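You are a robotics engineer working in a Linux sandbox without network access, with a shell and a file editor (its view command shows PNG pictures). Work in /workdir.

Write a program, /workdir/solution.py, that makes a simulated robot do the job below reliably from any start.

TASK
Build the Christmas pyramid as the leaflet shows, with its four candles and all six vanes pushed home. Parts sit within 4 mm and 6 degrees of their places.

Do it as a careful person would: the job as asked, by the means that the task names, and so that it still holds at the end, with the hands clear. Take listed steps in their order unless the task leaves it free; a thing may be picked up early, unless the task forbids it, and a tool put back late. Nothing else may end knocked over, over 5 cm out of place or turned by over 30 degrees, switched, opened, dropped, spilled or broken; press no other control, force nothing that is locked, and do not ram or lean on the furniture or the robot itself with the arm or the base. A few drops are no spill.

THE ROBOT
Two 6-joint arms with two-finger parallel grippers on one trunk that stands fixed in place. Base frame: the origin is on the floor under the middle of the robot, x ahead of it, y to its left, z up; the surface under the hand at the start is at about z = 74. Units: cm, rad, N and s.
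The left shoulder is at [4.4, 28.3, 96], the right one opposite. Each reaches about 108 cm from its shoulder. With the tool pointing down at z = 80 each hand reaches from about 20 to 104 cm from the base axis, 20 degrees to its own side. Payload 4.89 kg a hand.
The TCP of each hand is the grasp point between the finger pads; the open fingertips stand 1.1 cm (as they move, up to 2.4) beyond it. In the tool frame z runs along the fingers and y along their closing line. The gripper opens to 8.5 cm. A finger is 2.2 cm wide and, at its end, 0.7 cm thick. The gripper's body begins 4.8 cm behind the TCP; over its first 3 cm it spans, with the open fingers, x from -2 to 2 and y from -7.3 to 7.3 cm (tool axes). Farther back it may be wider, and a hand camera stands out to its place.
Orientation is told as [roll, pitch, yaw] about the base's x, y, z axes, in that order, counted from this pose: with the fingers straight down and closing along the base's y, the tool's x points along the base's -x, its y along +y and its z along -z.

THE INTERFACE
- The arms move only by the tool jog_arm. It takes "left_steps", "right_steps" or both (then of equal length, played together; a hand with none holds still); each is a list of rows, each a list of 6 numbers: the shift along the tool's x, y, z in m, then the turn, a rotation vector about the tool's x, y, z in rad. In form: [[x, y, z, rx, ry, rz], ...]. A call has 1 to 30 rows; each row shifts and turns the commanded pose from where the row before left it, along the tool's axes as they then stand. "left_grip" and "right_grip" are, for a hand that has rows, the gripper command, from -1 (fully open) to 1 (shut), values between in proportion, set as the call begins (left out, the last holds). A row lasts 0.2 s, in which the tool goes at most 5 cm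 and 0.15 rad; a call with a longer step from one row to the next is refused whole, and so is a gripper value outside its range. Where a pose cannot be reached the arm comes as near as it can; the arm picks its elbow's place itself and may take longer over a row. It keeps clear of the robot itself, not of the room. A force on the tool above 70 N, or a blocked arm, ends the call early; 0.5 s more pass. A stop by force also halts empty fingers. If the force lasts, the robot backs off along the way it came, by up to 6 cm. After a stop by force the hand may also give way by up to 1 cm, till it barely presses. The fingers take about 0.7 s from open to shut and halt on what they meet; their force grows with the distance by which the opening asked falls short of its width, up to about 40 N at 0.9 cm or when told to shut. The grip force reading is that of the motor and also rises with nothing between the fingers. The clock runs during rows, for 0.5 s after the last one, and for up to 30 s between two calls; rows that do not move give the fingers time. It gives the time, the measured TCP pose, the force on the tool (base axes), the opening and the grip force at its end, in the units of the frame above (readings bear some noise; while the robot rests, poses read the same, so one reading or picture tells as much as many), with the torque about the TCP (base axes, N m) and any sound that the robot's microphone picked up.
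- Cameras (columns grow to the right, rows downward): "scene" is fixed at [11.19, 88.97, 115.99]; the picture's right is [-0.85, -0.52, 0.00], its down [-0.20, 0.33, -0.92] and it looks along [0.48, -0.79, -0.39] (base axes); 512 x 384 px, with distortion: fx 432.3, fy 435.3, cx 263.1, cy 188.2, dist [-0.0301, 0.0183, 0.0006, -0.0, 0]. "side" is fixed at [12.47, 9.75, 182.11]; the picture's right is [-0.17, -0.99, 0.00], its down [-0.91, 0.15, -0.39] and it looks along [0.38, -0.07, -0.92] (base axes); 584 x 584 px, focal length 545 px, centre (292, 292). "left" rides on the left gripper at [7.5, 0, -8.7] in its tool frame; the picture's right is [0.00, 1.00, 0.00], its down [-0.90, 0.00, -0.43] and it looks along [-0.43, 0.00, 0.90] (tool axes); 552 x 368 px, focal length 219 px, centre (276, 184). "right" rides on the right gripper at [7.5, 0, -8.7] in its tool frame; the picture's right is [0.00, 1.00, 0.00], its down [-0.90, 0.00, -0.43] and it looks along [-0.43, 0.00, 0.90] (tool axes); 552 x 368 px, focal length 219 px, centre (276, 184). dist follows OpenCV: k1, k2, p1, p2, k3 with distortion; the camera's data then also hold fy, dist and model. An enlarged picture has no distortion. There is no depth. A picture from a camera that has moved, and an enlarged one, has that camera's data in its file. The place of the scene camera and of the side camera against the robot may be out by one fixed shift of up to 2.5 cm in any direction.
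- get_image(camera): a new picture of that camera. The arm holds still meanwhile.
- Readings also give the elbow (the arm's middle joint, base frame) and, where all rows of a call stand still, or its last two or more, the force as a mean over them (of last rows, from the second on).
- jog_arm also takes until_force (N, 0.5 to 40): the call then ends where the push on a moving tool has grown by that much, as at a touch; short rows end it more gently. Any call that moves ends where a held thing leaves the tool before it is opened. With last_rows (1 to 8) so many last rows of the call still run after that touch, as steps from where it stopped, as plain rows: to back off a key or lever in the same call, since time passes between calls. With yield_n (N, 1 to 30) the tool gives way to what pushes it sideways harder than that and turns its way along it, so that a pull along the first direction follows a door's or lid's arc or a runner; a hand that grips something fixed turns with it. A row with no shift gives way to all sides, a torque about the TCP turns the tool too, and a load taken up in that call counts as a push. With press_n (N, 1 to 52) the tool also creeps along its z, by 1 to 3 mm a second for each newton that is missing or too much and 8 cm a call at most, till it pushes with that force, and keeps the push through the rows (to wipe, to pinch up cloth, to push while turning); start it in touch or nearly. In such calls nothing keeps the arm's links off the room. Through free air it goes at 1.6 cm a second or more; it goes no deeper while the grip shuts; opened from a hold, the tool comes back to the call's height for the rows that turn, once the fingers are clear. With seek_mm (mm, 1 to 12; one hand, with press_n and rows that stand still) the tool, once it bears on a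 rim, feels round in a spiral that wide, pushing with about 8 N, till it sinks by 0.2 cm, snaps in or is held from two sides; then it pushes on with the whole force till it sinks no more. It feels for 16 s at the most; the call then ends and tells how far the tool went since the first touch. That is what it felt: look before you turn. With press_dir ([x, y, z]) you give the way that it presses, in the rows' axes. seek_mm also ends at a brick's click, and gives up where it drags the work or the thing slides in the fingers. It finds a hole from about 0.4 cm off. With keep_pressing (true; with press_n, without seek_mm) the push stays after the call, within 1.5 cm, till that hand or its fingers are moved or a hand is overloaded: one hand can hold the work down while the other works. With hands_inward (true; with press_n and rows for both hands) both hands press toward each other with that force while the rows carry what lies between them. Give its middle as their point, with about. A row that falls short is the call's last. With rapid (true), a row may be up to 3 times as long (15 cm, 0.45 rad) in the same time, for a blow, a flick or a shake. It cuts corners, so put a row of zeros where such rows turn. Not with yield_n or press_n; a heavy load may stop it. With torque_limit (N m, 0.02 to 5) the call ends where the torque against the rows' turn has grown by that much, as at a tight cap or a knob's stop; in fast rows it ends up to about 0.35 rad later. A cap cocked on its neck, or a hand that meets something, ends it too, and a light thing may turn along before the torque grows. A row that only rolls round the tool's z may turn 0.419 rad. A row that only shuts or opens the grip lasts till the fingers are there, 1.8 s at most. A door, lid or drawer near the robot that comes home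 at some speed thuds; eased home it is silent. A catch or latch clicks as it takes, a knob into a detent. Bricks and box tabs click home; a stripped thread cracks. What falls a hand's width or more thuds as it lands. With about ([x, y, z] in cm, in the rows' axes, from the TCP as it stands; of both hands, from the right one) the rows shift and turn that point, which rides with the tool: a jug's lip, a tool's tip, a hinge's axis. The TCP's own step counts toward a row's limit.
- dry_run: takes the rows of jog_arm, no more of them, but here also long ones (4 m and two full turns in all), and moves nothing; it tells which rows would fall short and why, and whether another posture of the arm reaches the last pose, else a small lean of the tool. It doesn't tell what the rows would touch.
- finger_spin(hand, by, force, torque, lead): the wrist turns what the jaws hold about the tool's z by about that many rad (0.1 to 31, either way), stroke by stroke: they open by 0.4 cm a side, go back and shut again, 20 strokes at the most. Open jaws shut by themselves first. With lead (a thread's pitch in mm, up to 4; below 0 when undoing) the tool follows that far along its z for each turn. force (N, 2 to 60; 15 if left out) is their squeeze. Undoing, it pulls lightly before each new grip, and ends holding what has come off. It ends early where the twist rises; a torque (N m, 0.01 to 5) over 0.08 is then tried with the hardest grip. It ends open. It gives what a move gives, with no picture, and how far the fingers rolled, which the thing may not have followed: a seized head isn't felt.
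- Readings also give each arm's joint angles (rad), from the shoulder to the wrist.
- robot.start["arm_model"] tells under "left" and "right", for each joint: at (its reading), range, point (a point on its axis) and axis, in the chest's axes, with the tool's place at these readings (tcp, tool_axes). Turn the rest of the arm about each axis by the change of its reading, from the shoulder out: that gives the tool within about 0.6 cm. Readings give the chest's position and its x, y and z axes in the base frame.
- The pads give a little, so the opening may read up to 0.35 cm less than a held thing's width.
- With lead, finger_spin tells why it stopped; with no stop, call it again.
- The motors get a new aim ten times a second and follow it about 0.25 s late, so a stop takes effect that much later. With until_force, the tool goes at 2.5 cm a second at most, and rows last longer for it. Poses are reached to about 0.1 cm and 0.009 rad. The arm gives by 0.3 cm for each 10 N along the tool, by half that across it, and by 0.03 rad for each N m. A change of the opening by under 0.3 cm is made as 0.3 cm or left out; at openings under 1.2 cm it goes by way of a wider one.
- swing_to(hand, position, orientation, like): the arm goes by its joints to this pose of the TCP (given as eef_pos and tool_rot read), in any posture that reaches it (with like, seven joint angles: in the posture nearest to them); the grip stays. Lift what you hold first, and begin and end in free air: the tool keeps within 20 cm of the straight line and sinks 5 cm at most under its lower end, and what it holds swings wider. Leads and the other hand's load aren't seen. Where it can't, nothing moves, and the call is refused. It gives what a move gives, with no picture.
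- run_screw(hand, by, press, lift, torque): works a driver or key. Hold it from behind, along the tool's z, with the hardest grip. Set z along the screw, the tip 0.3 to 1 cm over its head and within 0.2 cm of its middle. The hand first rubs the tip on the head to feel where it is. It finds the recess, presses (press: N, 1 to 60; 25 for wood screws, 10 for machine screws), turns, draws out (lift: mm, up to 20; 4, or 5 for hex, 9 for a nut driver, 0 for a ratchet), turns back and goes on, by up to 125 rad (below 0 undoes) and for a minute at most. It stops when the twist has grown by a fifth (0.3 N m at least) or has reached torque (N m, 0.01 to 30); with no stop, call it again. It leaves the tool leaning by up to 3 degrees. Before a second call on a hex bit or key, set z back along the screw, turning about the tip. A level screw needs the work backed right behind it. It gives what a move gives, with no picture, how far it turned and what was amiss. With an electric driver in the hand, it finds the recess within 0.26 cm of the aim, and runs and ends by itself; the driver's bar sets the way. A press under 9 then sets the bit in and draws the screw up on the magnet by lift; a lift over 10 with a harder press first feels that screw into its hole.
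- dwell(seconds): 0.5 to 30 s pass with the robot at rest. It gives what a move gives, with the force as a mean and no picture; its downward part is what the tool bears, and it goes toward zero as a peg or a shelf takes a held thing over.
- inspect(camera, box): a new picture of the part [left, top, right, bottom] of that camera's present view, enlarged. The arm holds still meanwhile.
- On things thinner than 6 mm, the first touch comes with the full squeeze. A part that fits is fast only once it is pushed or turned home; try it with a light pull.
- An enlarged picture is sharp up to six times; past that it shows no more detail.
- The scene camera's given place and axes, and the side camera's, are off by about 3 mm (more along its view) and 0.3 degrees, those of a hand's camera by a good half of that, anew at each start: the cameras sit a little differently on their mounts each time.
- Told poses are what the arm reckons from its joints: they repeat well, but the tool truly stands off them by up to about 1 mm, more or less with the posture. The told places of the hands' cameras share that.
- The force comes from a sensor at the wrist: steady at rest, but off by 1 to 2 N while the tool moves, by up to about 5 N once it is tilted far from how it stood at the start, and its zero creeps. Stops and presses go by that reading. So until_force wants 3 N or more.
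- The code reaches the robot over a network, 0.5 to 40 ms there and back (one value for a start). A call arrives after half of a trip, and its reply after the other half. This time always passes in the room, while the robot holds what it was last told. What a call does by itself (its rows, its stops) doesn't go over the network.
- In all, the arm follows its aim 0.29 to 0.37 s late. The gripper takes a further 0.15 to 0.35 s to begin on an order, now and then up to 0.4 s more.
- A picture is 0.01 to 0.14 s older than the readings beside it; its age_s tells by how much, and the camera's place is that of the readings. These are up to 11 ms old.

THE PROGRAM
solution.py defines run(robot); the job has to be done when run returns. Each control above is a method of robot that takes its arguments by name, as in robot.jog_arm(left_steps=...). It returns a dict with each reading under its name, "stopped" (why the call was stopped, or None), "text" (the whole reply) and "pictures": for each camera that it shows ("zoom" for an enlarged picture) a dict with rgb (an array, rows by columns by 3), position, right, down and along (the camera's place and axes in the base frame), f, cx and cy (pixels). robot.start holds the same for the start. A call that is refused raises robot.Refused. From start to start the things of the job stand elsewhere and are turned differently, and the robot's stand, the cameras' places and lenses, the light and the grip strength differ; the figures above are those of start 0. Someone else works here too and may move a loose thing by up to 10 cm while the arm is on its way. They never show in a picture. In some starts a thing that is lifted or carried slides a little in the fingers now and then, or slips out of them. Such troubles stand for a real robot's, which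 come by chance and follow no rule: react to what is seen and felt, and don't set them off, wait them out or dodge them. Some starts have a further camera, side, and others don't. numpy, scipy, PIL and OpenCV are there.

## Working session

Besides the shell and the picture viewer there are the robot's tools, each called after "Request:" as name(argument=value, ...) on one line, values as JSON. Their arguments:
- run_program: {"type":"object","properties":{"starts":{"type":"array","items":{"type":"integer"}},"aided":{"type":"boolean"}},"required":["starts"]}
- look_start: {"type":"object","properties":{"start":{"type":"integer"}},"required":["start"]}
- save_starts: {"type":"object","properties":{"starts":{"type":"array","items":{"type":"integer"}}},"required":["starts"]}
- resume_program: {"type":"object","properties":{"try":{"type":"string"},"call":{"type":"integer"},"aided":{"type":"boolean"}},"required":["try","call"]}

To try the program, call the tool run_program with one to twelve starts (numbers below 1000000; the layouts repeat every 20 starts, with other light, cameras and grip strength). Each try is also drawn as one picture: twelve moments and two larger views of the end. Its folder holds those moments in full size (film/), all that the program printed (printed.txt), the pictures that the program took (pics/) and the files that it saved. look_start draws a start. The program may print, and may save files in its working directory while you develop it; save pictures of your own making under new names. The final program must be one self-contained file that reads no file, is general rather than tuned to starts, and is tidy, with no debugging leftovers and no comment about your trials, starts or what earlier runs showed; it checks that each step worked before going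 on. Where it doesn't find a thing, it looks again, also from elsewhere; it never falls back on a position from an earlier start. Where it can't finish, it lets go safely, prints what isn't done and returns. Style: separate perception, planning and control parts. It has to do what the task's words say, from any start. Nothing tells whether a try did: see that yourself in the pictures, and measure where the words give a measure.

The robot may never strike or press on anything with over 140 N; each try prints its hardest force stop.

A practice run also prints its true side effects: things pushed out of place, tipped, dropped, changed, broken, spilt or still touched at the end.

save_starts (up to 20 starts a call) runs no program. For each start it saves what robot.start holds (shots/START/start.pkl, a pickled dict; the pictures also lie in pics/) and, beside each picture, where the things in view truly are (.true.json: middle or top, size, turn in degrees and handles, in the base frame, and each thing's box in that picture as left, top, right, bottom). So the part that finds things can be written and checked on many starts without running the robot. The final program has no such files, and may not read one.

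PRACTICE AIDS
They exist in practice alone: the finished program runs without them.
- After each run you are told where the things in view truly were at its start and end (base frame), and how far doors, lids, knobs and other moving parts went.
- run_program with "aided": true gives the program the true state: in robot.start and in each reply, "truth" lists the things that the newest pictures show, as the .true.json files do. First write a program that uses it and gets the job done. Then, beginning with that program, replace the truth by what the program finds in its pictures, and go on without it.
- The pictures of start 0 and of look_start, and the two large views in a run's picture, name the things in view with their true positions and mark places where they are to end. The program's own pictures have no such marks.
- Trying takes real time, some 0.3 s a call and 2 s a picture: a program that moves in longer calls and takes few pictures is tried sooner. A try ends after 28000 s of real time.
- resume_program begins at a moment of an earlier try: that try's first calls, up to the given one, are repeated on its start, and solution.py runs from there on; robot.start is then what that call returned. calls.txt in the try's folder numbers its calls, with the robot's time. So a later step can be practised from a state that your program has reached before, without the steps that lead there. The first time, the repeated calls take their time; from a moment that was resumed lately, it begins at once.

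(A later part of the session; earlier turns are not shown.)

```bash
cd /workdir; wc -l src/* dev/*; cat src/a_geom.py src/b_shape.py src/c_parts.py
```

```text
   115 src/a_geom.py
   143 src/b_shape.py
   268 src/c_parts.py
   205 src/d_fit.py
   309 src/e_find.py
   343 src/f_plan.py
   137 src/g_control.py
   336 src/h_job.py
    11 dev/chk.py
    37 dev/colours.py
    15 dev/e1.py
    38 dev/e2.py
    21 dev/e3.py
    27 dev/e4.py
    30 dev/ex1.py
    27 dev/ex2.py
    41 dev/ex3.py
    28 dev/ex4.py
    25 dev/ex5.py
    57 dev/exlib.py
    53 dev/full.py
    62 dev/m_all.py
    40 dev/m_all2.py
    17 dev/m_base.py
    42 dev/m_parts.py
     8 dev/m_r.py
    25 dev/m_r2.py
    13 dev/mont.py
    32 dev/put.py
   145 dev/shapefit.py
    32 dev/t.py
    16 dev/t_search.py
    12 dev/t_stock.py
    91 dev/tail.py
    46 dev/v1.py
    34 dev/v2.py
    23 dev/v3.py
    36 dev/v4.py
  2940 total
"""Builds the Christmas pyramid with two arms, in the order of its leaflet.

The file has five parts: geometry, solid models, perception, planning and control.
Lengths are in cm, angles in rad and forces in N; poses are 4 x 4 matrices.
"""
import functools
import itertools

import cv2
import numpy as np
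from scipy.sparse.csgraph import dijkstra
from scipy.spatial import ConvexHull, Delaunay, cKDTree
from scipy.spatial.distance import cdist
from scipy.spatial.transform import Rotation

# ======================================================================================
# Geometry
# ======================================================================================

X, Y, Z = np.eye(3)
deg = np.radians


def unit(v):
    v = np.asarray(v, float)
    return v / np.maximum(np.linalg.norm(v, axis=-1, keepdims=True), 1e-12)


def turn(vector):
    """The rotation matrix of a rotation vector."""
    return cv2.Rodrigues(np.asarray(vector, float))[0]


def turn_vector(R):
    return Rotation.from_matrix(R).as_rotvec()


def pose(place=(0, 0, 0), R=None):
    T = np.eye(4)
    T[:3, 3] = place
    if R is not None:
        T[:3, :3] = R
    return T


def spin(axis, angle):
    return pose(R=turn(np.asarray(axis, float) * angle))


def inverse(T):
    return pose(-T[:3, :3].T @ T[:3, 3], T[:3, :3].T)


def carry(T, points):
    """Points given in the frame T, in the frame that T is given in."""
    return np.asarray(points, float) @ T[:3, :3].T + T[:3, 3]


def shifted(T, offset):
    """The pose moved by an offset along the outer frame's axes."""
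    return pose(offset) @ T


def heading(v):
    return np.arctan2(v[1], v[0])


def level(angle):
    return np.array([np.cos(angle), np.sin(angle), 0.0])


def circle(count):
    """That many level directions, evenly spaced."""
    angles = np.arange(count) * 2 * np.pi / count
    return np.column_stack([np.cos(angles), np.sin(angles), np.zeros(count)])


def thinned(points, spacing):
    """Indices that keep one point in each cell of a grid."""
    return np.unique(np.round(points / spacing), axis=0, return_index=True)[1]


def wrap(angle, period=2 * np.pi):
    return (angle + period / 2) % period - period / 2


def angle_between(a, b):
    return np.arctan2(np.linalg.norm(np.cross(a, b)), np.dot(a, b))


def shortest_turn(a, b):
    """The smallest rotation that takes direction a to direction b."""
    axis = np.cross(unit(a), unit(b))
    if np.linalg.norm(axis) < 1e-9:
        axis = np.cross(a, X if abs(unit(a)[0]) < 0.9 else Y)
    return turn(unit(axis) * angle_between(a, b))


def frame_from(place, z, y):
    """A pose with that z axis and its y axis as near to y as can be."""
    z = unit(z)
    x = unit(np.cross(y, z))
    return pose(place, np.column_stack([x, np.cross(z, x), z]))


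def apart(A, B):
    """Distance and angle between two poses."""
    return (np.linalg.norm(A[:3, 3] - B[:3, 3]),
            np.linalg.norm(turn_vector(A[:3, :3].T @ B[:3, :3])))


def between(A, B, share):
    """The pose that share of the straight way from A to B."""
    way = turn_vector(A[:3, :3].T @ B[:3, :3])
    return pose(A[:3, 3] + share * (B[:3, 3] - A[:3, 3]), A[:3, :3] @ turn(share * way))


# ======================================================================================
# Solid models
# ======================================================================================

SKIN = 0.012  # solids are this much smaller than their edges, so as not to hide them


class Shape:
    """Cones about upright axes and convex hulls, with the edges and colours that they show."""

    def __init__(self, grain=0.5):
        self.grain = grain              # spacing of the surface points
        self.cones = np.zeros((0, 6))   # x, y, z0, z1, r0, r1
        self.hulls = []                 # rows of outward plane equations
        self.rims = []                  # x, y, z, r, normals (r, z) of the two faces that meet
        self.lines = []                 # both ends, normals of the two faces that meet
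        self.points = np.zeros((0, 3))  # spread over the surface
        self.normals = np.zeros((0, 3))
        self.paints = np.zeros(0, int)

    def _cover(self, paint, points, normals):
        self.points = np.vstack([self.points, points])
        self.normals = np.vstack([self.normals, np.broadcast_to(normals, np.shape(points))])
        self.paints = np.append(self.paints, np.full(len(points), paint))

    def _steps(self, length):
        return int(np.ceil(length / self.grain))

    def turned(self, paint, profile, at=(0, 0), solid=True):
        """Adds a solid of revolution; the profile lists (radius, z) upward.

        One that is not solid only takes up room: it shows no edges and hides nothing.
        """
        ring = np.array([(0, profile[0][1]), *profile, (0, profile[-1][1])], float)
        steps = np.diff(ring, axis=0)
        normals = unit(np.column_stack([steps[:, 1], -steps[:, 0]]))
        for start, step, (nr, nz) in zip(ring, steps, normals):
            for share in np.linspace(0, 1, self._steps(np.linalg.norm(step)), endpoint=False):
                r, z = start + share * step
                out = circle(max(1, self._steps(2 * np.pi * r)))
                self._cover(paint, (*at, z) + r * out, nr * out + nz * Z)
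        if not solid:
            return self
        for (r0, z0), (r1, z1) in zip(profile, profile[1:]):
            if z1 > z0:
                self.cones = np.vstack([self.cones, [*at, z0, z1, r0, r1]])
        for (r, z), below, above in zip(profile, normals, normals[1:]):
            if r > 0.02:
                self.rims.append((*at, z, r, *below, *above))
        return self

    def bore(self, radius, z, at=(0, 0), facing=1):
        """Adds the rim of a hole in a level face."""
        self.rims.append((*at, z, radius, 0, facing, -1, 0))
        return self

    def hull(self, paint, vertices):
        vertices = np.asarray(vertices, float)
        mesh = ConvexHull(vertices)
        self.hulls.append(np.unique(np.round(mesh.equations, 6), axis=0))
        for face, (corners, neighbours) in enumerate(zip(mesh.simplices, mesh.neighbors)):
            one, triangle = mesh.equations[face, :3], vertices[corners]
            count = self._steps(np.linalg.norm(triangle - np.roll(triangle, 1, axis=0), axis=1).max())
            i, j = np.triu_indices(count + 1)
            points = np.column_stack([i, j - i, count - j]) @ triangle / count
            self._cover(paint, points[thinned(points, self.grain)], one)
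            for k, other in enumerate(neighbours):
                two = mesh.equations[other, :3]
                if other > face and one @ two < 0.9999:
                    self.lines.append((*vertices[np.delete(corners, k)], one, two))
        return self

    def box(self, paint, x, y, z):
        return self.hull(paint, list(itertools.product(x, y, z)))

    def opening(self, corners, normal):
        """Adds the outline of a hole in a face."""
        for a, b in zip(corners, np.roll(corners, -1, axis=0)):
            self.lines.append((a, b, unit(normal), unit(np.mean(corners, axis=0) - (a + b) / 2)))
        return self

    def contour(self, eye, step):
        """Points and directions of the edges as seen from eye, and which of them bound the shape."""
        points, tangents, outer = [], [], []

        def segment(a, b, is_outer):
            count = max(1, int(round(np.linalg.norm(b - a) / step)))
            points.append(a + np.outer((np.arange(count) + 0.5) / count, b - a))
            tangents.append(np.tile(unit(b - a), (count, 1)))
            outer.append(np.full(count, is_outer))

        for x, y, z0, z1, r0, r1 in self.cones:
            aside = eye[:2] - (x, y)
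            cosine = (r0 + (r1 - r0) * (eye[2] - z0) / (z1 - z0)) / max(np.hypot(*aside), 1e-6)
            if abs(cosine) < 1:
                for sign in (-1, 1):
                    out = level(heading(aside) + sign * np.arccos(cosine))
                    segment((x, y, z0) + r0 * out, (x, y, z1) + r1 * out, True)
        for x, y, z, r, ar, az, br, bz in self.rims:
            out = circle(max(10, int(2 * np.pi * r / step)))
            ring = (x, y, z) + r * out
            radial, rise = np.sum((eye - ring) * out, axis=1), eye[2] - z
            first, second = ar * radial + az * rise > 0, br * radial + bz * rise > 0
            keep = (first != second) | (first & second & (ar * br + az * bz < 0.6))
            points.append(ring[keep])
            tangents.append(out[keep][:, [1, 0, 2]] * (-1, 1, 0))
            outer.append((first != second)[keep])
        for a, b, one, two in self.lines:
            first, second = (eye - a) @ one > 0, (eye - a) @ two > 0
            if first != second or (first and one @ two < 0.6):
                segment(a, b, first != second)
        return np.vstack(points), np.vstack(tangents), np.concatenate(outer)

    def hides(self, eye, points):
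        """Which points lie in or behind the shape, as seen from eye."""
        rays = points - eye
        hidden = np.zeros(len(points), bool)
        if len(self.cones):
            x, y, z0, z1, r0, r1 = self.cones.T
            dx, dy = rays[:, :1], rays[:, 1:2]
            dz = np.where(np.abs(rays[:, 2:]) < 1e-9, 1e-9, rays[:, 2:])
            low, high = (z0 + SKIN - eye[2]) / dz, (z1 - SKIN - eye[2]) / dz
            enter, leave = np.maximum(np.minimum(low, high), 0), np.minimum(np.maximum(low, high), 1)
            slope = (r1 - r0) / (z1 - z0)
            ex, ey, er = eye[0] - x, eye[1] - y, r0 + slope * (eye[2] - z0) - SKIN * np.hypot(1, slope)
            a = dx ** 2 + dy ** 2 - (slope * dz) ** 2
            b = ex * dx + ey * dy - er * slope * dz
            c = ex ** 2 + ey ** 2 - er ** 2
            nearest = np.clip(-b / np.where(np.abs(a) < 1e-9, 1e-9, a), enter, leave)
            inside = np.min([(a * t + 2 * b) * t + c for t in (enter, leave, nearest)], axis=0) < 0
            hidden |= np.any(inside & (enter < leave), axis=1)
        for planes in self.hulls:
            height = planes[:, :3] @ eye + planes[:, 3] + SKIN
            if height.max() < 0:    # the housing of the camera itself
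                continue
            rate = rays @ planes[:, :3].T
            t = -height / np.where(np.abs(rate) < 1e-9, 1e-9, rate)
            enter = np.max(np.where(rate < -1e-9, t, 0), axis=1)
            leave = np.min(np.where(rate >= -1e-9, t, 1), axis=1)
            hidden |= np.maximum(enter, 0) < np.minimum(leave, 1)
        return hidden


TABLE, RACK, PLATE, DARK, PALE, RED, WHITE, GREEN, BRASS, BLACK, PAPER = range(11)   # paints
TABLE_TOP = 74.0

PLATE_TOP = 1.9
SEAT_FLOOR = 1.82
BEARING_TOP = 3.2
SOCKETS = [(-7.5, 0.0), (7.5, 0.0)]
SOCKET_TOP = 3.38
CUPS = [(x, y) for x in (-6.0, 6.0) for y in (-6.8, 6.8)]
CUP_TOP = 3.18
LOWER_PEG = 1.8
PILLAR_SHOULDER = 11.71
PILLAR_TOP = 13.5
DISC_UNDERSIDE = 1.38
SHAFT_TOP = 16.7
BEAM_THICKNESS = 1.2
HUB_BORE = 2.32
TANG = 2.0
VANE_TIP = 9.4
VANE_RISE = deg(18)
VANE_PITCH = deg(27.7)
SLOT = pose((3.0, 0.0, 2.44)) @ spin(Y, -VANE_RISE)   # a slot's mouth on the hub; x points out of it


class Kind:
    """A sort of thing: its shape, its symmetry and the ways in which it can lie."""

    def __init__(self, name, shape, rests, twins=None, flat=False):
        self.name, self.shape = name, shape
        self.rests = [unit(up) for up in rests]   # directions in the part that may point up
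        self.flat = flat                          # it only ever stands on the table itself
        self.floors = [0] if flat else [0, 0.7, 1.9]
        self.round = twins is None                # any turn about its z axis leaves it alike
        self.twins = twins or [np.eye(4)]         # else, the moves that do
        self.middle = (shape.points.min(axis=0) + shape.points.max(axis=0)) / 2
        self.radius = np.linalg.norm(shape.points - self.middle, axis=1).max()


def turns(axis, count):
    return [spin(axis, 2 * np.pi * k / count) for k in range(count)]


def leaning(*degrees):
    return [turn(Y * deg(angle))[:, 2] for angle in degrees]


def base_kind():
    shape = Shape(0.7).turned(PLATE, [(11.6, 0), (11.6, 1.2), (11.2, PLATE_TOP)])
    shape.turned(BRASS, [(1.2, PLATE_TOP), (1.2, BEARING_TOP)]).bore(0.4, BEARING_TOP)
    for at in SOCKETS:
        shape.turned(PALE, [(1.5, PLATE_TOP), (1.5, SOCKET_TOP)], at).bore(0.7, SOCKET_TOP, at)
    for at in CUPS:
        shape.turned(BRASS, [(1.88, PLATE_TOP), (1.88, 2.0), (1.16, 2.0), (1.16, CUP_TOP)], at)
        shape.bore(0.715, CUP_TOP, at)
    return Kind("base", shape, [Z], turns(Z, 2), flat=True)


def turntable_kind():
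    shape = Shape().turned(BRASS, [(0.2, 0), (0.3, 0.1), (0.3, DISC_UNDERSIDE)])
    shape.turned(WHITE, [(5.0, DISC_UNDERSIDE), (5.0, 2.03), (4.88, 2.15)])
    shape.turned(GREEN, [(4.6, 2.5), (4.3, 4.1), (3.4, 7.2), (2.2, 4.1)], solid=False)
    shape.turned(DARK, [(0.78, 2.15), (0.78, 10.58)])
    shape.turned(BRASS, [(0.3, 10.58), (0.3, SHAFT_TOP - 0.12), (0.18, SHAFT_TOP)])
    return Kind("turntable", shape, leaning(0, 17, 108))


def pillar_kind():
    shape = Shape().turned(DARK, [
        (0.56, 0), (0.68, 0.12), (0.68, LOWER_PEG), (1.07, LOWER_PEG), (1.07, 2.54), (0.86, 2.94),
        (1.03, 4.2), (1.03, 9.4), (0.84, 10.45), (1.07, 10.8), (1.07, PILLAR_SHOULDER),
        (0.487, PILLAR_SHOULDER), (0.487, 13.31), (0.3, PILLAR_TOP)])
    return Kind("pillar", shape, leaning(0, 90))


def candle_kind():
    shape = Shape().turned(RED, [(0.586, 0), (0.686, 0.1), (0.686, 6.59), (0.195, 7.4)])
    return Kind("candle", shape, leaning(0, 90))


def beam_kind():
    half = BEAM_THICKNESS / 2
    shape = Shape().box(PALE, (-9.5, 9.5), (-1.4, 1.4), (-half, half))
    for side in (-1, 1):
        shape.bore(0.35, side * half, facing=side)
        for at in SOCKETS:
            shape.bore(0.54, side * half, at, side)
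    return Kind("beam", shape, [Z, Y], [a @ b for a in turns(Z, 2) for b in turns(X, 2)])


def hub_kind():
    shape = Shape().turned(DARK, [(1.1, 0), (1.1, 1.0), (3.456, 1.0), (2.755, 3.18)])
    shape.turned(BRASS, [(0.745, 3.18), (0.745, 5.1), (0.49, 5.37)])
    mouth = [(3.07, -0.47, 2.143), (3.07, 0.47, 2.143), (2.88, 0.47, 2.731), (2.88, -0.47, 2.731)]
    for twin in turns(Z, 6):
        shape.opening(carry(twin, mouth), carry(twin, (1, 0, 0.32)))
    return Kind("hub", shape, leaning(0, 23, 108, 136), turns(Z, 6))


def vane_kind():
    shape = Shape().box(PALE, (-TANG, 0), (-0.45, 0.45), (-0.27, 0.27))
    shape.box(PALE, (0, 2.97), (-0.6, 0.6), (-0.56, 0.56))
    outline = [(2.7, 1.4), (8.4, 2.42), (8.9, 2.28), (9.25, 1.96), (VANE_TIP, 1.5)]
    blade = [(x, y, z) for x, half in outline for y in (-half, half) for z in (-0.115, 0.115)]
    shape.hull(PALE, carry(spin(X, VANE_PITCH), blade))
    return Kind("vane", shape, [turn(X * VANE_PITCH) @ (-0.1, 0, 1)], turns(X, 2))


def candle_rack_kind():
    shape = Shape(0.8).box(RACK, (-9.25, 9.25), (-12.5, 12.5), (0, 1.9))
    return Kind("candle rack", shape, [Z], turns(Z, 2), flat=True)


def vane_rack_kind():
    shape = Shape(0.7).box(RACK, (-18.4, 9.6), (-5.0, 5.0), (0, 0.8))
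    section = [(0, 0.8), (2.63, 0.8), (2.63, 2.26), (2.14, 3.64), (0, 2.96)]
    for side in (-1, 1):
        shape.hull(RACK, [(x, side * y, z) for x in (-9, 9) for y, z in section])
    shape.turned(BRASS, [(0.25, 0.8), (0.25, 2.9)], (-14.4, 0))
    return Kind("vane rack", shape, [Z], [np.eye(4)], flat=True)


def leaflet_kind():
    board = [(x + thick, y, z) for x, z in ((0, 0), (14.7, 26.4)) for y in (-21.2, 21.2) for thick in (0, 0.3)]
    shape = Shape(1.2).hull(PAPER, board)
    return Kind("leaflet", shape, [Z], [np.eye(4)], flat=True)


BASE, TURNTABLE, PILLAR, CANDLE = base_kind(), turntable_kind(), pillar_kind(), candle_kind()
BEAM, HUB, VANE = beam_kind(), hub_kind(), vane_kind()
CANDLE_RACK, VANE_RACK, LEAFLET = candle_rack_kind(), vane_rack_kind(), leaflet_kind()

RACKED = {  # for the parts that come in a rack: its kind, and their places in it, whichever way round it stands
    CANDLE: (CANDLE_RACK, [side @ pose((-6.8, y, 0.6)) for side in turns(Z, 2) for y in (-9.6, -3.4, 2.8, 9.0)]),
    PILLAR: (CANDLE_RACK, [side @ pose((6.3, y, 0.6)) for side in turns(Z, 2) for y in (-9.45, -3.0)]),
    VANE: (VANE_RACK, [side @ pose((x, 2.42, 2.87)) @ spin(Z, np.pi / 2) @ spin(Y, -deg(16.7))
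                       for side in turns(Z, 2) for x in (-7.2, 0, 7.2)])}

OPEN = 8.5
FINGER_THICKNESS = 0.67


def fingertip(width):
    """How far the fingertips stand beyond the TCP at that opening."""
    return np.sqrt(5.7 ** 2 - (width / 2 - 0.62) ** 2) - 3.22


def gripper_boxes(width):
    """Low and high corners of the boxes that hold the hand's +y half, in the tool frame."""
    inner, tip = width / 2, fingertip(width)
    return np.array([
        [(-1.1, inner, tip - 3.74), (1.1, inner + FINGER_THICKNESS, tip)],
        [(-0.75, inner, -4.8), (0.75, inner + 1.4, tip - 0.7)],
        [(-1.4, inner, -4.8), (1.4, inner + 3.0, tip - 3.8)],
        [(-2.0, inner, -4.8), (2.0, inner + 4.3, tip - 5.6)],
        [(-2.0, -7.0, -7.8), (2.0, 7.0, -4.8)],
        [(-4.3, -6.5, -11.0), (4.3, 6.5, -7.8)],
        [(-4.3, -4.3, -20.0), (4.3, 4.3, -11.0)],
        [(4.3, -2.2, -12.5), (9.3, 2.2, -7.3)]])


@functools.lru_cache(maxsize=None)
def gripper_kind(width):
    """The hand at that opening."""
    shape = Shape(1.0)
    for low, high in gripper_boxes(width):
        for side in (1, -1) if low[1] >= 0 else (1,):
            shape.box(BLACK, (low[0], high[0]), (side * low[1], side * high[1]), (low[2], high[2]))
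    return Kind("hand", shape, [], [np.eye(4)])


def pads_kind(width):
    """The finger pads alone, with their rounded tips."""
    shape = Shape(1.0)
    outline = [(1.1, 3.74), (1.1, 0.42), (1.04, 0.21), (0.89, 0.06), (0.68, 0)]
    for side in (1, -1):
        shape.hull(BLACK, [(sign * x, side * (width / 2 + y), fingertip(width) - back)
                           for x, back in outline for sign in (1, -1) for y in (0, FINGER_THICKNESS)])
    return Kind("pads", shape, [], [np.eye(4)])


class Link:
    """A frame that hangs on another one, or else on the room."""

    def __init__(self, offset, parent=None):
        self.offset, self.parent = offset, parent

    @property
    def pose(self):
        return self.offset if self.parent is None else self.parent.pose @ self.offset

    def place(self, T):
        self.offset = T if self.parent is None else inverse(self.parent.pose) @ T

    def hang_on(self, parent):
        T, self.parent = self.pose, parent
        self.place(T)

    def chain(self):
        return [self] + (self.parent.chain() if self.parent else [])


class Thing(Link):
    def __init__(self, kind, offset, parent=None):
        super().__init__(offset, parent)
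        self.kind = kind

    @property
    def middle(self):
        return carry(self.pose, self.kind.middle)

    @property
    def points(self):
        return carry(self.pose, self.kind.shape.points)

    def hides(self, eye, points):
        """Which points lie in or behind the thing, as seen from eye."""
        back = inverse(self.pose)
        eye, points = carry(back, eye), carry(back, points)
        aside = np.cross(unit(points - eye), self.kind.middle - eye)
        hidden = np.sum(aside ** 2, axis=1) < self.kind.radius ** 2
        if hidden.any():
            hidden[hidden] = self.kind.shape.hides(eye, points[hidden])
        return hidden


class Seat(Link):
    """The place of a part in the pyramid; a part that sits there hangs on it."""

    def __init__(self, kind, offset, parent, depth, hosts=(), aside=0.0, press=2.5, play=(0.03, 0.008)):
        super().__init__(offset, parent)
        self.kind, self.part, self.nominal = kind, None, offset
        self.depth = depth      # how far out the part has to be to come free
        self.hosts = hosts      # the seats of the parts that take this one, if it isn't the base that does
        self.aside = aside      # how far aside the part has to be for the hand's camera to see past it
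        self.press = press      # the push that shows it to be home
        self.play = play        # how far it may shift and tilt once it is there
        self.way = X if kind is VANE else Z

    @property
    def outward(self):
        return self.pose[:3, :3] @ self.way

    @property
    def mouth(self):
        return self.pose[:3, 3] + (0 if self.kind is VANE else self.depth) * self.outward

    def reset(self):
        """Back to the drawing, but for the turn about its axis."""
        turned = inverse(self.nominal) @ self.offset
        self.offset = self.nominal @ spin(Z, heading(turned[:3, 0]) if self.kind is HUB else 0)

    def take(self, part):
        self.part, part.parent, part.offset = part, self, np.eye(4)


def leaflet(base):
    """The seats in the order in which the leaflet fills them; opposite vanes follow each other, for balance."""
    turntable = Seat(TURNTABLE, pose((0, 0, SEAT_FLOOR)), base, BEARING_TOP - SEAT_FLOOR, play=(0.05, 0.015))
    pillars = [Seat(PILLAR, pose((*at, SEAT_FLOOR)), base, SOCKET_TOP - SEAT_FLOOR) for at in SOCKETS]
    candles = [Seat(CANDLE, pose((*at, SEAT_FLOOR)), base, CUP_TOP - SEAT_FLOOR, press=8.0) for at in CUPS]
    beam = Seat(BEAM, pose((0, 0, SEAT_FLOOR + PILLAR_SHOULDER + BEAM_THICKNESS / 2)), base,
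                SHAFT_TOP - PILLAR_SHOULDER, [turntable, *pillars], aside=3.5)
    hub = Seat(HUB, pose((0, 0, SHAFT_TOP - HUB_BORE)), turntable, HUB_BORE, [turntable, beam], aside=5.5,
               play=(0.1, 0.025))
    vanes = [Seat(VANE, HUB.twins[k] @ SLOT, hub, TANG, [hub], press=1.0, play=(0.05, 0.04)) for k in (0, 3, 1, 4, 2, 5)]
    return [turntable, *pillars, *candles, beam, hub, *vanes]
```

```bash
cd /workdir; cat src/d_fit.py src/e_find.py
```

```text
# ======================================================================================
# Perception: fitting the models to the edges in pictures
# ======================================================================================

FAINT = 1.5         # edges weaker than this are grain
PIXEL_NOISE = 1.5
DIRECTIONS = 8      # edges are sorted into so many directions


class View:
    """A picture from a hand's camera, with where the hands stood for it."""

    def __init__(self, picture, tool, mount, hands):
        self.tool, self.mount, self.hands = Link(tool), mount, hands
        self.rgb = np.asarray(picture["rgb"])
        self.size = np.array(self.rgb.shape[1::-1])
        self.focal, self.centre = picture["f"], np.array([picture["cx"], picture["cy"]]) - 0.5
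        lab = cv2.cvtColor(self.rgb.astype(np.float32) / 255, cv2.COLOR_RGB2Lab)
        self.lab = cv2.GaussianBlur(lab, (0, 0), 0.8)
        self.chances = None

    @property
    def pose(self):
        return self.tool.offset @ self.mount.offset

    @property
    def eye(self):
        return self.pose[:3, 3]

    def project(self, points):
        local = carry(inverse(self.pose), points)
        return self.centre + self.focal * local[..., :2] / np.maximum(local[..., 2:], 1e-3)

    def within(self, pixels, border=3):
        return np.all((pixels > border) & (pixels < self.size - 1 - border), axis=-1)

    def scale(self, point):
        """Pixels to the cm at that point."""
        return self.focal / np.linalg.norm(point - self.eye)

    def sees(self, points, things):
        seen = self.within(self.project(points))
        for thing in [*self.hands, *things]:
            seen[seen] = ~thing.hides(self.eye, points[seen])
        return seen

    def edge_distance(self):
        """For each direction of an edge, how far each pixel lies from such an edge."""
        du, dv = (cv2.Sobel(self.lab, cv2.CV_32F, *order, scale=1 / 8) for order in ((1, 0), (0, 1)))
        uu, uv, vv = (cv2.GaussianBlur(np.sum(a * b, axis=2), (0, 0), 0.8)
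                      for a, b in ((du, du), (du, dv), (dv, dv)))
        angle, strength = np.arctan2(2 * uv, uu - vv) / 2, np.sqrt(np.hypot(uu - vv, 2 * uv))
        ridge = cv2.Canny((20 * strength * np.cos(angle)).astype(np.int16),
                          (20 * strength * np.sin(angle)).astype(np.int16), 20 * FAINT, 30 * FAINT, L2gradient=True)
        maps = []
        for k in range(DIRECTIONS):
            alike = np.abs(wrap(angle - k * np.pi / DIRECTIONS, np.pi)) < np.pi / DIRECTIONS
            maps.append(cv2.distanceTransform(np.uint8(~alike | (ridge == 0)), cv2.DIST_L2, 3))
        return np.array(maps)

    def lookup(self, maps, layers, pixels):
        u, v = np.moveaxis(np.clip(np.rint(pixels), 0, self.size - 1).astype(int), -1, 0)
        return maps[layers, v, u]

    def edges_near(self, pixels, normals, window):
        """For each pixel, how far along its normal the likeliest edge lies, and its strength."""
        steps = np.arange(-window - 1.5, window + 1.6, 0.5)
        line = pixels[:, None] + normals[:, None] * steps[:, None]
        along = normals[:, None, ::-1] * (-1, 1)
        profile = sum(cv2.remap(self.lab, (line + aside * along).astype(np.float32), None,
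                                cv2.INTER_LINEAR, borderMode=cv2.BORDER_REPLICATE)
                      for aside in (-1.5, 0, 1.5)) / 3
        slope = np.linalg.norm(profile[:, 2:] - profile[:, :-2], axis=2)
        before, here, after, steps = slope[:, :-2], slope[:, 1:-1], slope[:, 2:], steps[2:-2]
        merit = (here >= before) * (here > after) * here / (here + 3) * np.exp(-1.4 * (steps / window) ** 2)
        best = np.arange(len(pixels)), merit.argmax(axis=1)
        bend = np.minimum(before[best] - 2 * here[best] + after[best], -1e-6)
        offset = steps[best[1]] + 0.5 * np.clip(0.5 * (before[best] - after[best]) / bend, -1, 1)
        return offset, np.where(merit[best] > 0, here[best], 0)


class Outline:
    """The edges of a thing that a view should show, in the thing's own frame."""

    def __init__(self, view, thing, things, spacing):
        self.view, self.thing = view, thing
        eye = carry(inverse(thing.pose), view.eye)
        points, tangents, outer = thing.kind.shape.contour(eye, spacing / view.scale(thing.middle))
        seen = view.sees(carry(thing.pose, points), {thing, *things})
        self.points, self.tangents, self.outer = points[seen], tangents[seen], outer[seen]

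    def __len__(self):
        return len(self.points)

    def in_picture(self):
        """The points in the room, their pixels and the edges' normals there."""
        T = self.thing.pose
        points = carry(T, self.points)
        pixels = self.view.project(points)
        along = unit(self.view.project(carry(T, self.points + 0.01 * self.tangents)) - pixels)
        return points, pixels, along[:, ::-1] * (-1, 1)


def outlines(views, shown, things, spacing=4.0):
    """What the views should show of some things; one that hangs on a view's tool is in that view alone."""
    tools = [view.tool for view in views]
    found = (Outline(view, thing, things, spacing) for view in views for thing in shown
             if thing.parent is view.tool or thing.parent not in tools)
    return [outline for outline in found if len(outline) > 3]


class Slack:
    """How far a link may be from where it is believed: three shifts and three turns of a frame."""

    def __init__(self, link, shifts, twists, frame=None):
        self.link, self.start = link, link.offset
        self.spread = np.maximum(np.r_[np.ones(3) * shifts, np.ones(3) * twists], 1e-5)
        self.pivot = np.eye(4) if frame is None else inverse(link.pose) @ frame
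        self.taken = np.zeros(6)

    def take(self, amounts):
        self.taken = amounts
        self.link.offset = self.start @ self.pivot @ pose(amounts[:3], turn(amounts[3:])) @ inverse(self.pivot)

    def acts_on(self, outline):
        """The frame in which the link moves the outline against its camera, and the sign."""
        view = outline.view
        if self.link is view.mount:
            return view.pose @ self.pivot, -1
        sign = (self.link in outline.thing.chain()) - (self.link is view.tool)
        return self.link.pose @ self.pivot, sign


def fit(views, shown, slacks, things, windows=(5, 4, 3, 2.5, 2, 2)):
    """Moves the links within their slack till the models' edges lie on those in the pictures."""
    stiffness = np.concatenate([slack.spread for slack in slacks]) ** -2.0
    for index, window in enumerate(windows):
        if index % 3 == 0:
            drawn = outlines(views, shown, things)
        taken = np.concatenate([slack.taken for slack in slacks])
        matrix, pull = np.diag(stiffness), -stiffness * taken
        for outline in drawn:
            view = outline.view
            points, pixels, normals = outline.in_picture()
            offset, strength = view.edges_near(pixels, normals, window)
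            weight = (strength > FAINT) * strength / (strength + 3) / PIXEL_NOISE ** 2
            weight *= np.clip(1 - (offset / (1.1 * window)) ** 2, 0, 1) ** 2
            depth = (points - view.eye) @ view.pose[:3, 2]
            gradient = np.column_stack([view.focal * normals, -np.sum(normals * (pixels - view.centre), axis=1)])
            gradient = gradient @ view.pose[:3, :3].T / depth[:, None]
            jacobian = np.zeros((len(points), len(taken)))
            for k, slack in enumerate(slacks):
                frame, sign = slack.acts_on(outline)
                if sign:
                    lever = np.cross(points - frame[:3, 3], gradient)
                    jacobian[:, 6 * k:6 * k + 6] = sign * np.hstack([gradient @ frame[:3, :3], lever @ frame[:3, :3]])
            matrix += jacobian.T @ (jacobian * weight[:, None])
            pull += jacobian.T @ (weight * offset)
        for slack, amounts in zip(slacks, (taken + np.linalg.solve(matrix, pull)).reshape(-1, 6)):
            slack.take(amounts)


def scan(views, shown, slack, things, rounds=4, tries=600):
    """Tries many places within one slack and moves its link to the one where most edges agree."""
    drawn = outlines(views, shown, things, spacing=7.0)
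    reach = max([np.abs(moved_pixels(outline, slack, np.diag(slack.spread)) - outline.in_picture()[1]).mean(axis=1).max()
                 for outline in drawn], default=0)
    dice = np.random.default_rng(0)
    seeds, spread = slack.taken[None], slack.spread
    for _ in range(rounds):
        trials = np.vstack([seeds, seeds[dice.integers(len(seeds), size=tries)] + spread * dice.normal(size=(tries, 6))])
        score, count = np.zeros(len(trials)), 1
        for outline in drawn:
            normals = outline.in_picture()[2]
            layers = np.rint(np.arctan2(normals[:, 1], normals[:, 0]) * DIRECTIONS / np.pi).astype(int) % DIRECTIONS
            pixels = moved_pixels(outline, slack, trials - slack.taken)
            distance = outline.view.lookup(outline.view.edge_distance, layers, pixels)
            score += np.sum(np.maximum(0, 1 - distance / max(0.5 * reach, 2.0)), axis=1)
            count += len(outline)
        score = score / count - 0.004 * np.sum((trials / slack.spread) ** 2, axis=1)
        seeds, spread, reach = trials[np.argsort(-score)[:12]], spread * 0.45, reach * 0.45
    slack.take(seeds[0])


def moved_pixels(outline, slack, amounts):
    """Where the outline's points would appear for each row of further small moves of the link."""
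    frame, sign = slack.acts_on(outline)
    points = carry(outline.thing.pose, outline.points) - frame[:3, 3]
    turned = Rotation.from_rotvec(sign * amounts[:, 3:] @ frame[:3, :3].T).as_matrix()
    places = frame[:3, 3] + sign * amounts[:, :3] @ frame[:3, :3].T
    return outline.view.project(points @ turned.transpose(0, 2, 1) + places[:, None])


def edge_support(views, thing, things):
    """The share of the thing's visible silhouette that has an edge right under it."""
    hits = []
    for outline in outlines(views, [thing], things):
        _, pixels, normals = outline.in_picture()
        offset, strength = outline.view.edges_near(pixels, normals, 3.0)
        tolerance = max(0.9, 0.035 * outline.view.scale(thing.middle))
        hits.extend(((np.abs(offset) < tolerance) & (strength > FAINT))[outline.outer])
    return np.sum(hits) / (len(hits) + 2)


# ======================================================================================
# Perception: finding things by their colours
# ======================================================================================

# Each paint's log(R/G), log(G/B) and log brightness against the table's, then their spreads.
PAINTS = np.array([
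    (0.00, 0.00, 0.00, 0.035, 0.035, 0.35),    # TABLE
    (0.21, 0.23, 0.10, 0.035, 0.045, 0.40),    # RACK
    (0.49, 0.39, -0.14, 0.045, 0.06, 0.25),    # PLATE
    (0.44, 0.32, -0.45, 0.075, 0.08, 0.28),    # DARK
    (0.34, 0.48, 0.20, 0.050, 0.09, 0.35),     # PALE
    (1.10, 0.17, -0.30, 0.330, 0.11, 0.40),    # RED
    (0.12, 0.115, 0.40, 0.04, 0.04, 0.35),    # WHITE
    (-0.28, 0.50, -0.45, 0.120, 0.14, 0.35),   # GREEN
    (0.45, 0.92, -0.30, 0.120, 0.28, 0.45),    # BRASS
    (0.15, 0.15, -0.85, 0.080, 0.08, 0.28),    # BLACK
    (0.165, 0.18, 0.62, 0.03, 0.035, 0.22),    # PAPER
], np.float32)
KINDRED = {DARK: PLATE, PLATE: DARK, WHITE: PAPER, PAPER: WHITE}   # paints that shade makes alike
CELL = 0.5
WORK_AREA = np.array([(12.0, -72.0), (105.0, 78.0)])


def tones(view):
    r, g, b = np.moveaxis(np.log(cv2.GaussianBlur(view.rgb.astype(np.float32), (0, 0), 0.9) + 8), 2, 0)
    return np.dstack([r - g, g - b, (r + g + b) / 3])


def table_tone(views):
    """The commonest colour over the middle of the work area, as one camera shows it."""
    spots = np.array(list(itertools.product(np.arange(40, 80, 1.5), np.arange(-45, 55, 1.5), [TABLE_TOP])))
    found = np.vstack([view.lookup(tones(view)[None], 0, view.project(spots[view.sees(spots, [])])) for view in views])
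    sample = found[::len(found) // 400 + 1]
    alike = np.linalg.norm(found[:, None, :2] - sample[:, :2], axis=2) < 0.04
    return np.median(found[alike[:, alike.sum(axis=0).argmax()]], axis=0)


def paint_chances(view):
    """For each paint, how likely each pixel shows it."""
    if view.chances is None:
        tone = tones(view) - view.mount.table_tone
        likely = np.array([(1 + np.sum(((tone - paint[:3]) / paint[3:]) ** 2, axis=2) / 8) ** -5 for paint in PAINTS])
        view.chances = likely / (likely.sum(axis=0) + 0.004)
    return view.chances


def colour_support(views, thing, things):
    """How much of the thing's visible surface has one of its own colours."""
    shape, hits = thing.kind.shape, []
    paints = np.unique([*shape.paints, *(KINDRED.get(paint, paint) for paint in set(shape.paints))])
    pick = np.flatnonzero(shape.paints != GREEN)[::len(shape.points) // 300 + 1]
    points, normals = thing.points[pick], shape.normals[pick] @ thing.pose[:3, :3].T
    for view in views:
        facing = points[np.sum(unit(view.eye - points) * normals, axis=1) > 0.4]
        pixels = view.project(facing[view.sees(facing, {thing, *things})])
        hits.extend(view.lookup(paint_chances(view), paints[:, None], pixels).sum(axis=0))
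    return np.sum(hits) / (len(hits) + 1)


def support(views, thing, things):
    """From 0 to 1, how well the pictures bear out that the thing is there."""
    return edge_support(views, thing, things) * min(1.0, colour_support(views, thing, things) / 0.6)


class Evidence:
    """What colour the views give to each cell of the space over the table."""

    def __init__(self, views, things):
        self.views, self.layers = views, {}
        self.size = tuple(int(n) for n in (WORK_AREA[1] - WORK_AREA[0]) / CELL)
        self.weights = [self._unexplained(view, things) for view in views]
        blue = np.uint8(self.layer(TABLE, 0) > 0.5)
        patches = cv2.findContours(cv2.morphologyEx(blue, cv2.MORPH_OPEN, np.ones((7, 7))),
                                   cv2.RETR_EXTERNAL, cv2.CHAIN_APPROX_SIMPLE)[0]
        self.on_table = np.zeros_like(blue)
        if patches:
            largest = max(map(cv2.contourArea, patches))
            outline = np.vstack([patch for patch in patches if cv2.contourArea(patch) > 0.15 * largest])
            cv2.fillConvexPoly(self.on_table, cv2.convexHull(outline), 1)
        self.on_table = cv2.dilate(self.on_table, np.ones((9, 9)))

    @staticmethod
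    def _unexplained(view, things):
        """For each paint, the pixels that no known thing of that paint accounts for; then those not behind a hand."""
        free = np.ones((len(PAINTS) + 1, *view.size[::-1]), np.uint8)
        for thing in [*things, *view.hands]:
            points, paints = thing.points, thing.kind.shape.paints
            depth = (points - view.eye) @ view.pose[:3, 2]
            pixels = view.project(points)
            keep = (depth > 3) & view.within(pixels, -20)
            radii = np.ceil(0.6 * thing.kind.shape.grain * view.focal / depth[keep]).astype(int)
            for pixel, radius, paint in zip(np.rint(pixels[keep]).astype(int).tolist(), radii.tolist(), paints[keep]):
                cv2.circle(free[-1 if paint == BLACK else paint], pixel, radius, 0, -1)
        return free

    def layer(self, paint, storey):
        """The mean chance of a paint over the views, in one level slice of cells."""
        if (paint, storey) not in self.layers:
            total, count = 0, 0
            for view, free in zip(self.views, self.weights):
                corner = (*WORK_AREA[0], TABLE_TOP + storey * CELL)
                lens = np.array([[view.focal, 0, view.centre[0]], [0, view.focal, view.centre[1]], [0, 0, 1]])
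                to_pixels = lens @ view.pose[:3, :3].T @ np.column_stack([CELL * X, CELL * Y, corner - view.eye])
                both = np.dstack([paint_chances(view)[paint] * free[paint] * free[-1], free[-1]])
                both = cv2.warpPerspective(both, to_pixels, self.size, flags=cv2.INTER_LINEAR | cv2.WARP_INVERSE_MAP)
                total, count = total + both[..., 0], count + both[..., 1]
            self.layers[paint, storey] = (total + 0.05) / (count + 0.25)
        return self.layers[paint, storey]

    def _scores(self, points, paints, weights):
        """The weighted evidence for some coloured points, shifted to every cell of the table."""
        columns, rows = self.size
        score = np.zeros((rows, columns), np.float32)
        for (i, j, storey), paint, weight in zip(np.rint(points / CELL).astype(int).tolist(), paints, weights):
            source = self.layer(paint, storey)[max(j, 0):rows + min(j, 0), max(i, 0):columns + min(i, 0)]
            score[max(-j, 0):rows + min(-j, 0), max(-i, 0):columns + min(-i, 0)] += np.float32(weight) * source
        return score * self.on_table

    def candidates(self, kind, count):
        """The likeliest poses of a thing of that kind, best first."""
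        found = []
        for up in kind.rests:
            points, paints, weights, lowest = template(kind, up)
            upright = up[2] > 0.999
            period = np.pi if upright and len(kind.twins) > 1 else 2 * np.pi
            steps = 1 if upright and (kind.round or len(kind.twins) > 4) else int(period * min(kind.radius, 16) / 1.1)
            for yaw, floor in itertools.product(np.arange(steps) * period / steps, kind.floors):
                T = pose((0, 0, floor - lowest)) @ spin(Z, yaw)
                score = self._scores(carry(T, points), paints, weights)
                for _ in range(min(count, 5)):
                    _, best, _, cell = cv2.minMaxLoc(score)
                    place = (*(WORK_AREA[0] + CELL * np.array(cell)), TABLE_TOP)
                    found.append((best, shifted(T, place) @ pose(R=shortest_turn(up, Z)) @ pose(-kind.middle)))
                    cv2.circle(score, cell, int(3 / CELL), 0, -1)
        chosen = []
        for best, T in sorted(found, key=lambda item: -item[0]):
            if best > 0.15 and len(chosen) < count and all(pose_gap(kind, T, other) > max(1.1, 0.15 * kind.radius) for other in chosen):
                chosen.append(T)
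        return chosen


def template(kind, up):
    """Points in and round a thing that lies with that side up, about its middle, with their paints and weights."""
    shape, R = kind.shape, shortest_turn(up, Z)
    points, normals = (shape.points - kind.middle) @ R.T, shape.normals @ R.T
    lowest = points[:, 2].min()
    dice = np.random.default_rng(0)
    height = points[:, 2] - lowest if kind.flat else np.zeros(len(points))
    inside = np.flatnonzero((normals[:, 2] > -0.4) & (height < 7))
    share = np.bincount(shape.paints[inside])[shape.paints[inside]] ** -0.5
    inside = dice.choice(inside, 90, p=share / share.sum())
    beside = points + (2.0 if kind.flat else 1.2) * unit(normals * (1, 1, 0))
    clear = (np.abs(normals[:, 2] - 0.2) < 0.6) & (height < 2) & (cKDTree(points).query(beside)[0] > 0.9)
    outside = dice.choice(np.flatnonzero(clear), 50)
    return (np.vstack([points[inside] - 0.25 * normals[inside], beside[outside]]),
            shape.paints[np.r_[inside, outside]], np.r_[np.full(90, 1 / 90), np.full(50, -0.7 / 50)], lowest)


def pose_gap(kind, A, B):
    """How far the points of a thing lie from each other in two poses, its symmetry aside."""
    points = kind.shape.points[::len(kind.shape.points) // 40]
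    if kind.round:
        points = points * Z
    return min(np.linalg.norm(carry(A @ twin, points) - carry(B, points), axis=1).max() for twin in kind.twins)


def loose_slack(thing, shift):
    """The slack of a thing that lies about: one that lies flat only slides and turns."""
    twist = min(shift / thing.kind.radius, 0.3)
    frame = pose(thing.middle)
    if thing.kind.flat:
        return Slack(thing, (shift, shift, 0.1), (0, 0, twist), frame)
    return Slack(thing, (shift, shift, 0.6 * shift), twist, frame)


def settle_on(views, thing, things, shift):
    """Fits a thing that is about that far from where it is believed; gives the pictures' support."""
    slack = loose_slack(thing, shift)
    scan(views, [thing], slack, things)
    fit(views, [thing], [slack], things)
    return support(views, thing, things)


def overlaps(thing, things):
    """Whether the thing would take up the room of another."""
    points = thing.points[::3]
    for other in things:
        if np.linalg.norm(other.middle - thing.middle) < other.kind.radius + thing.kind.radius:
            if np.mean(cKDTree(other.points).query(points)[0] < 0.6) > (0.3 if other.kind is thing.kind else 0.7):
                return True
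    return False


BORNE_OUT = 0.45


def search(views, kind, count, things, hints=()):
    """Up to that many things of a kind that the views show, besides the known things."""
    found = []

    def try_places(places):
        tried = [Thing(kind, T) for T in places]
        scores = [settle_on(views, thing, things + found, 0.6) for thing in tried]
        for k in np.argsort(scores)[::-1]:
            if scores[k] > BORNE_OUT and len(found) < count and not overlaps(tried[k], things + found):
                found.append(tried[k])

    rack, places = RACKED.get(kind, (None, []))
    try_places([thing.pose @ place for thing in things if thing.kind is rack for place in places])
    if len(found) < count:
        try_places([*hints, *Evidence(views, things + found).candidates(kind, 5 * (count - len(found)) + 3)])
    return found


# ======================================================================================
# Perception: measuring from close by
# ======================================================================================

def best_fit(views, thing, things, slacks):
    """Fits a thing within the narrowest of some slacks, unless a wider one explains the pictures better."""
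    best = (-1.0, None)
    for slack in slacks:
        thing.offset = slack.start
        scan(views, [thing], slack, things)
        fit(views, [thing], [slack], things)
        borne = support(views, thing, things)
        if borne > best[0] + 0.04:
            best = (borne, thing.offset)
    thing.offset = best[1]
    return best[0]


def locate(views, thing, things):
    """Measures where a loose thing lies; gives the pictures' support."""
    return best_fit(views, thing, things, [loose_slack(thing, shift) for shift in (0.25, 0.7, 1.6)])


def grip_slack(part, scale=1.0):
    """The slack of a held part, which can only slide and turn between the pads."""
    return Slack(part, (0.25 * scale, 0.04, 0.25 * scale), (0.015, 0.05 * scale, 0.015),
                 part.parent.pose @ pose((0, 0, 1)))


def seat_slack(seat):
    shift, tilt = seat.play
    return Slack(seat, shift, (tilt, tilt, 0.05 if seat.kind is HUB else 0))


def base_slack(base):
    return Slack(base, (0.15, 0.15, 0.1), (0.002, 0.002, 0.01))


def set_flat(thing):
    thing.offset = pose((*thing.offset[:2, 3], TABLE_TOP)) @ spin(Z, heading(thing.offset[:3, 0]))


def turn_to_slots(views, hub, things):
    """Turns the hub's seat till its open slots lie on the dark spots of the pictures."""
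    inside = [(0, y, z) for y in (-0.3, 0, 0.3) for z in (-0.15, 0, 0.15)]
    beside = [(0, y, z) for y in (-0.68, 0.68) for z in (-0.15, 0, 0.15)]
    start, others = hub.offset, [thing for thing in things if thing is not hub.part]
    angles, contrasts = deg(np.arange(-30, 30, 1.5)), []
    for angle in angles:
        hub.offset, contrast = start @ spin(Z, angle), 0.0
        for view, twin in itertools.product(views, HUB.twins):
            mouth = hub.pose @ twin @ SLOT
            points = carry(mouth, inside + beside)
            if unit(view.eye - mouth[:3, 3]) @ mouth[:3, 0] > 0.35:
                seen = view.sees(points, others)
                if seen[:9].all() and seen[9:].any():
                    light = view.lookup(view.lab[None, ..., 0], 0, view.project(points))
                    contrast += max(0.0, light[9:][seen[9:]].min() - light[:9].mean())
        contrasts.append(contrast)
    hub.offset = start @ spin(Z, angles[np.argmax(contrasts)] if max(contrasts) > 3 else 0)


def measure_seat(views, seat, base, things, part):
    """Fits the things that make up a seat, and a part in or near it, to the own and the other hand's view."""
    hosts = [host.part for host in seat.hosts]
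    slacks = [seat_slack(host) for host in seat.hosts]
    if seat.kind is VANE:
        turn_to_slots(views, seat.parent, things)
        slacks = [seat_slack(seat.parent)]
    else:
        hosts, slacks = [base, *hosts], [base_slack(base), *slacks]
    sway = Slack(views[1].tool, 0.1, 0.002)
    loose = Slack(part, 0.15, 0.04) if part.parent is seat else grip_slack(part)
    scan(views[:1], hosts, slacks[0], things)
    scan(views[1:], hosts, sway, things)
    for slack in slacks[1:]:
        scan(views, [slack.link.part], slack, things)
    scan(views, [part], loose, things)
    fit(views, hosts + [part], [*slacks, sway, loose], things, (8, 6, 4, 3, 2.5, 2, 2, 2))
    return support(views, hosts[0], things), support(views, part, things)


def misfit(seat):
    """How far the seated part stands out of its seat, how far beside it, and its tilt."""
    offset = seat.part.offset
    out = offset[:3, 3] @ seat.way
    tilt = angle_between(offset[:3, :3] @ seat.way, seat.way)
    return out, np.linalg.norm(offset[:3, 3] - out * seat.way), tilt


def is_home(seat):
    out, beside, tilt = misfit(seat)
    return out < (0.17 if seat.kind is VANE else 0.28) and beside < 0.35 and tilt < deg(5.5)
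```

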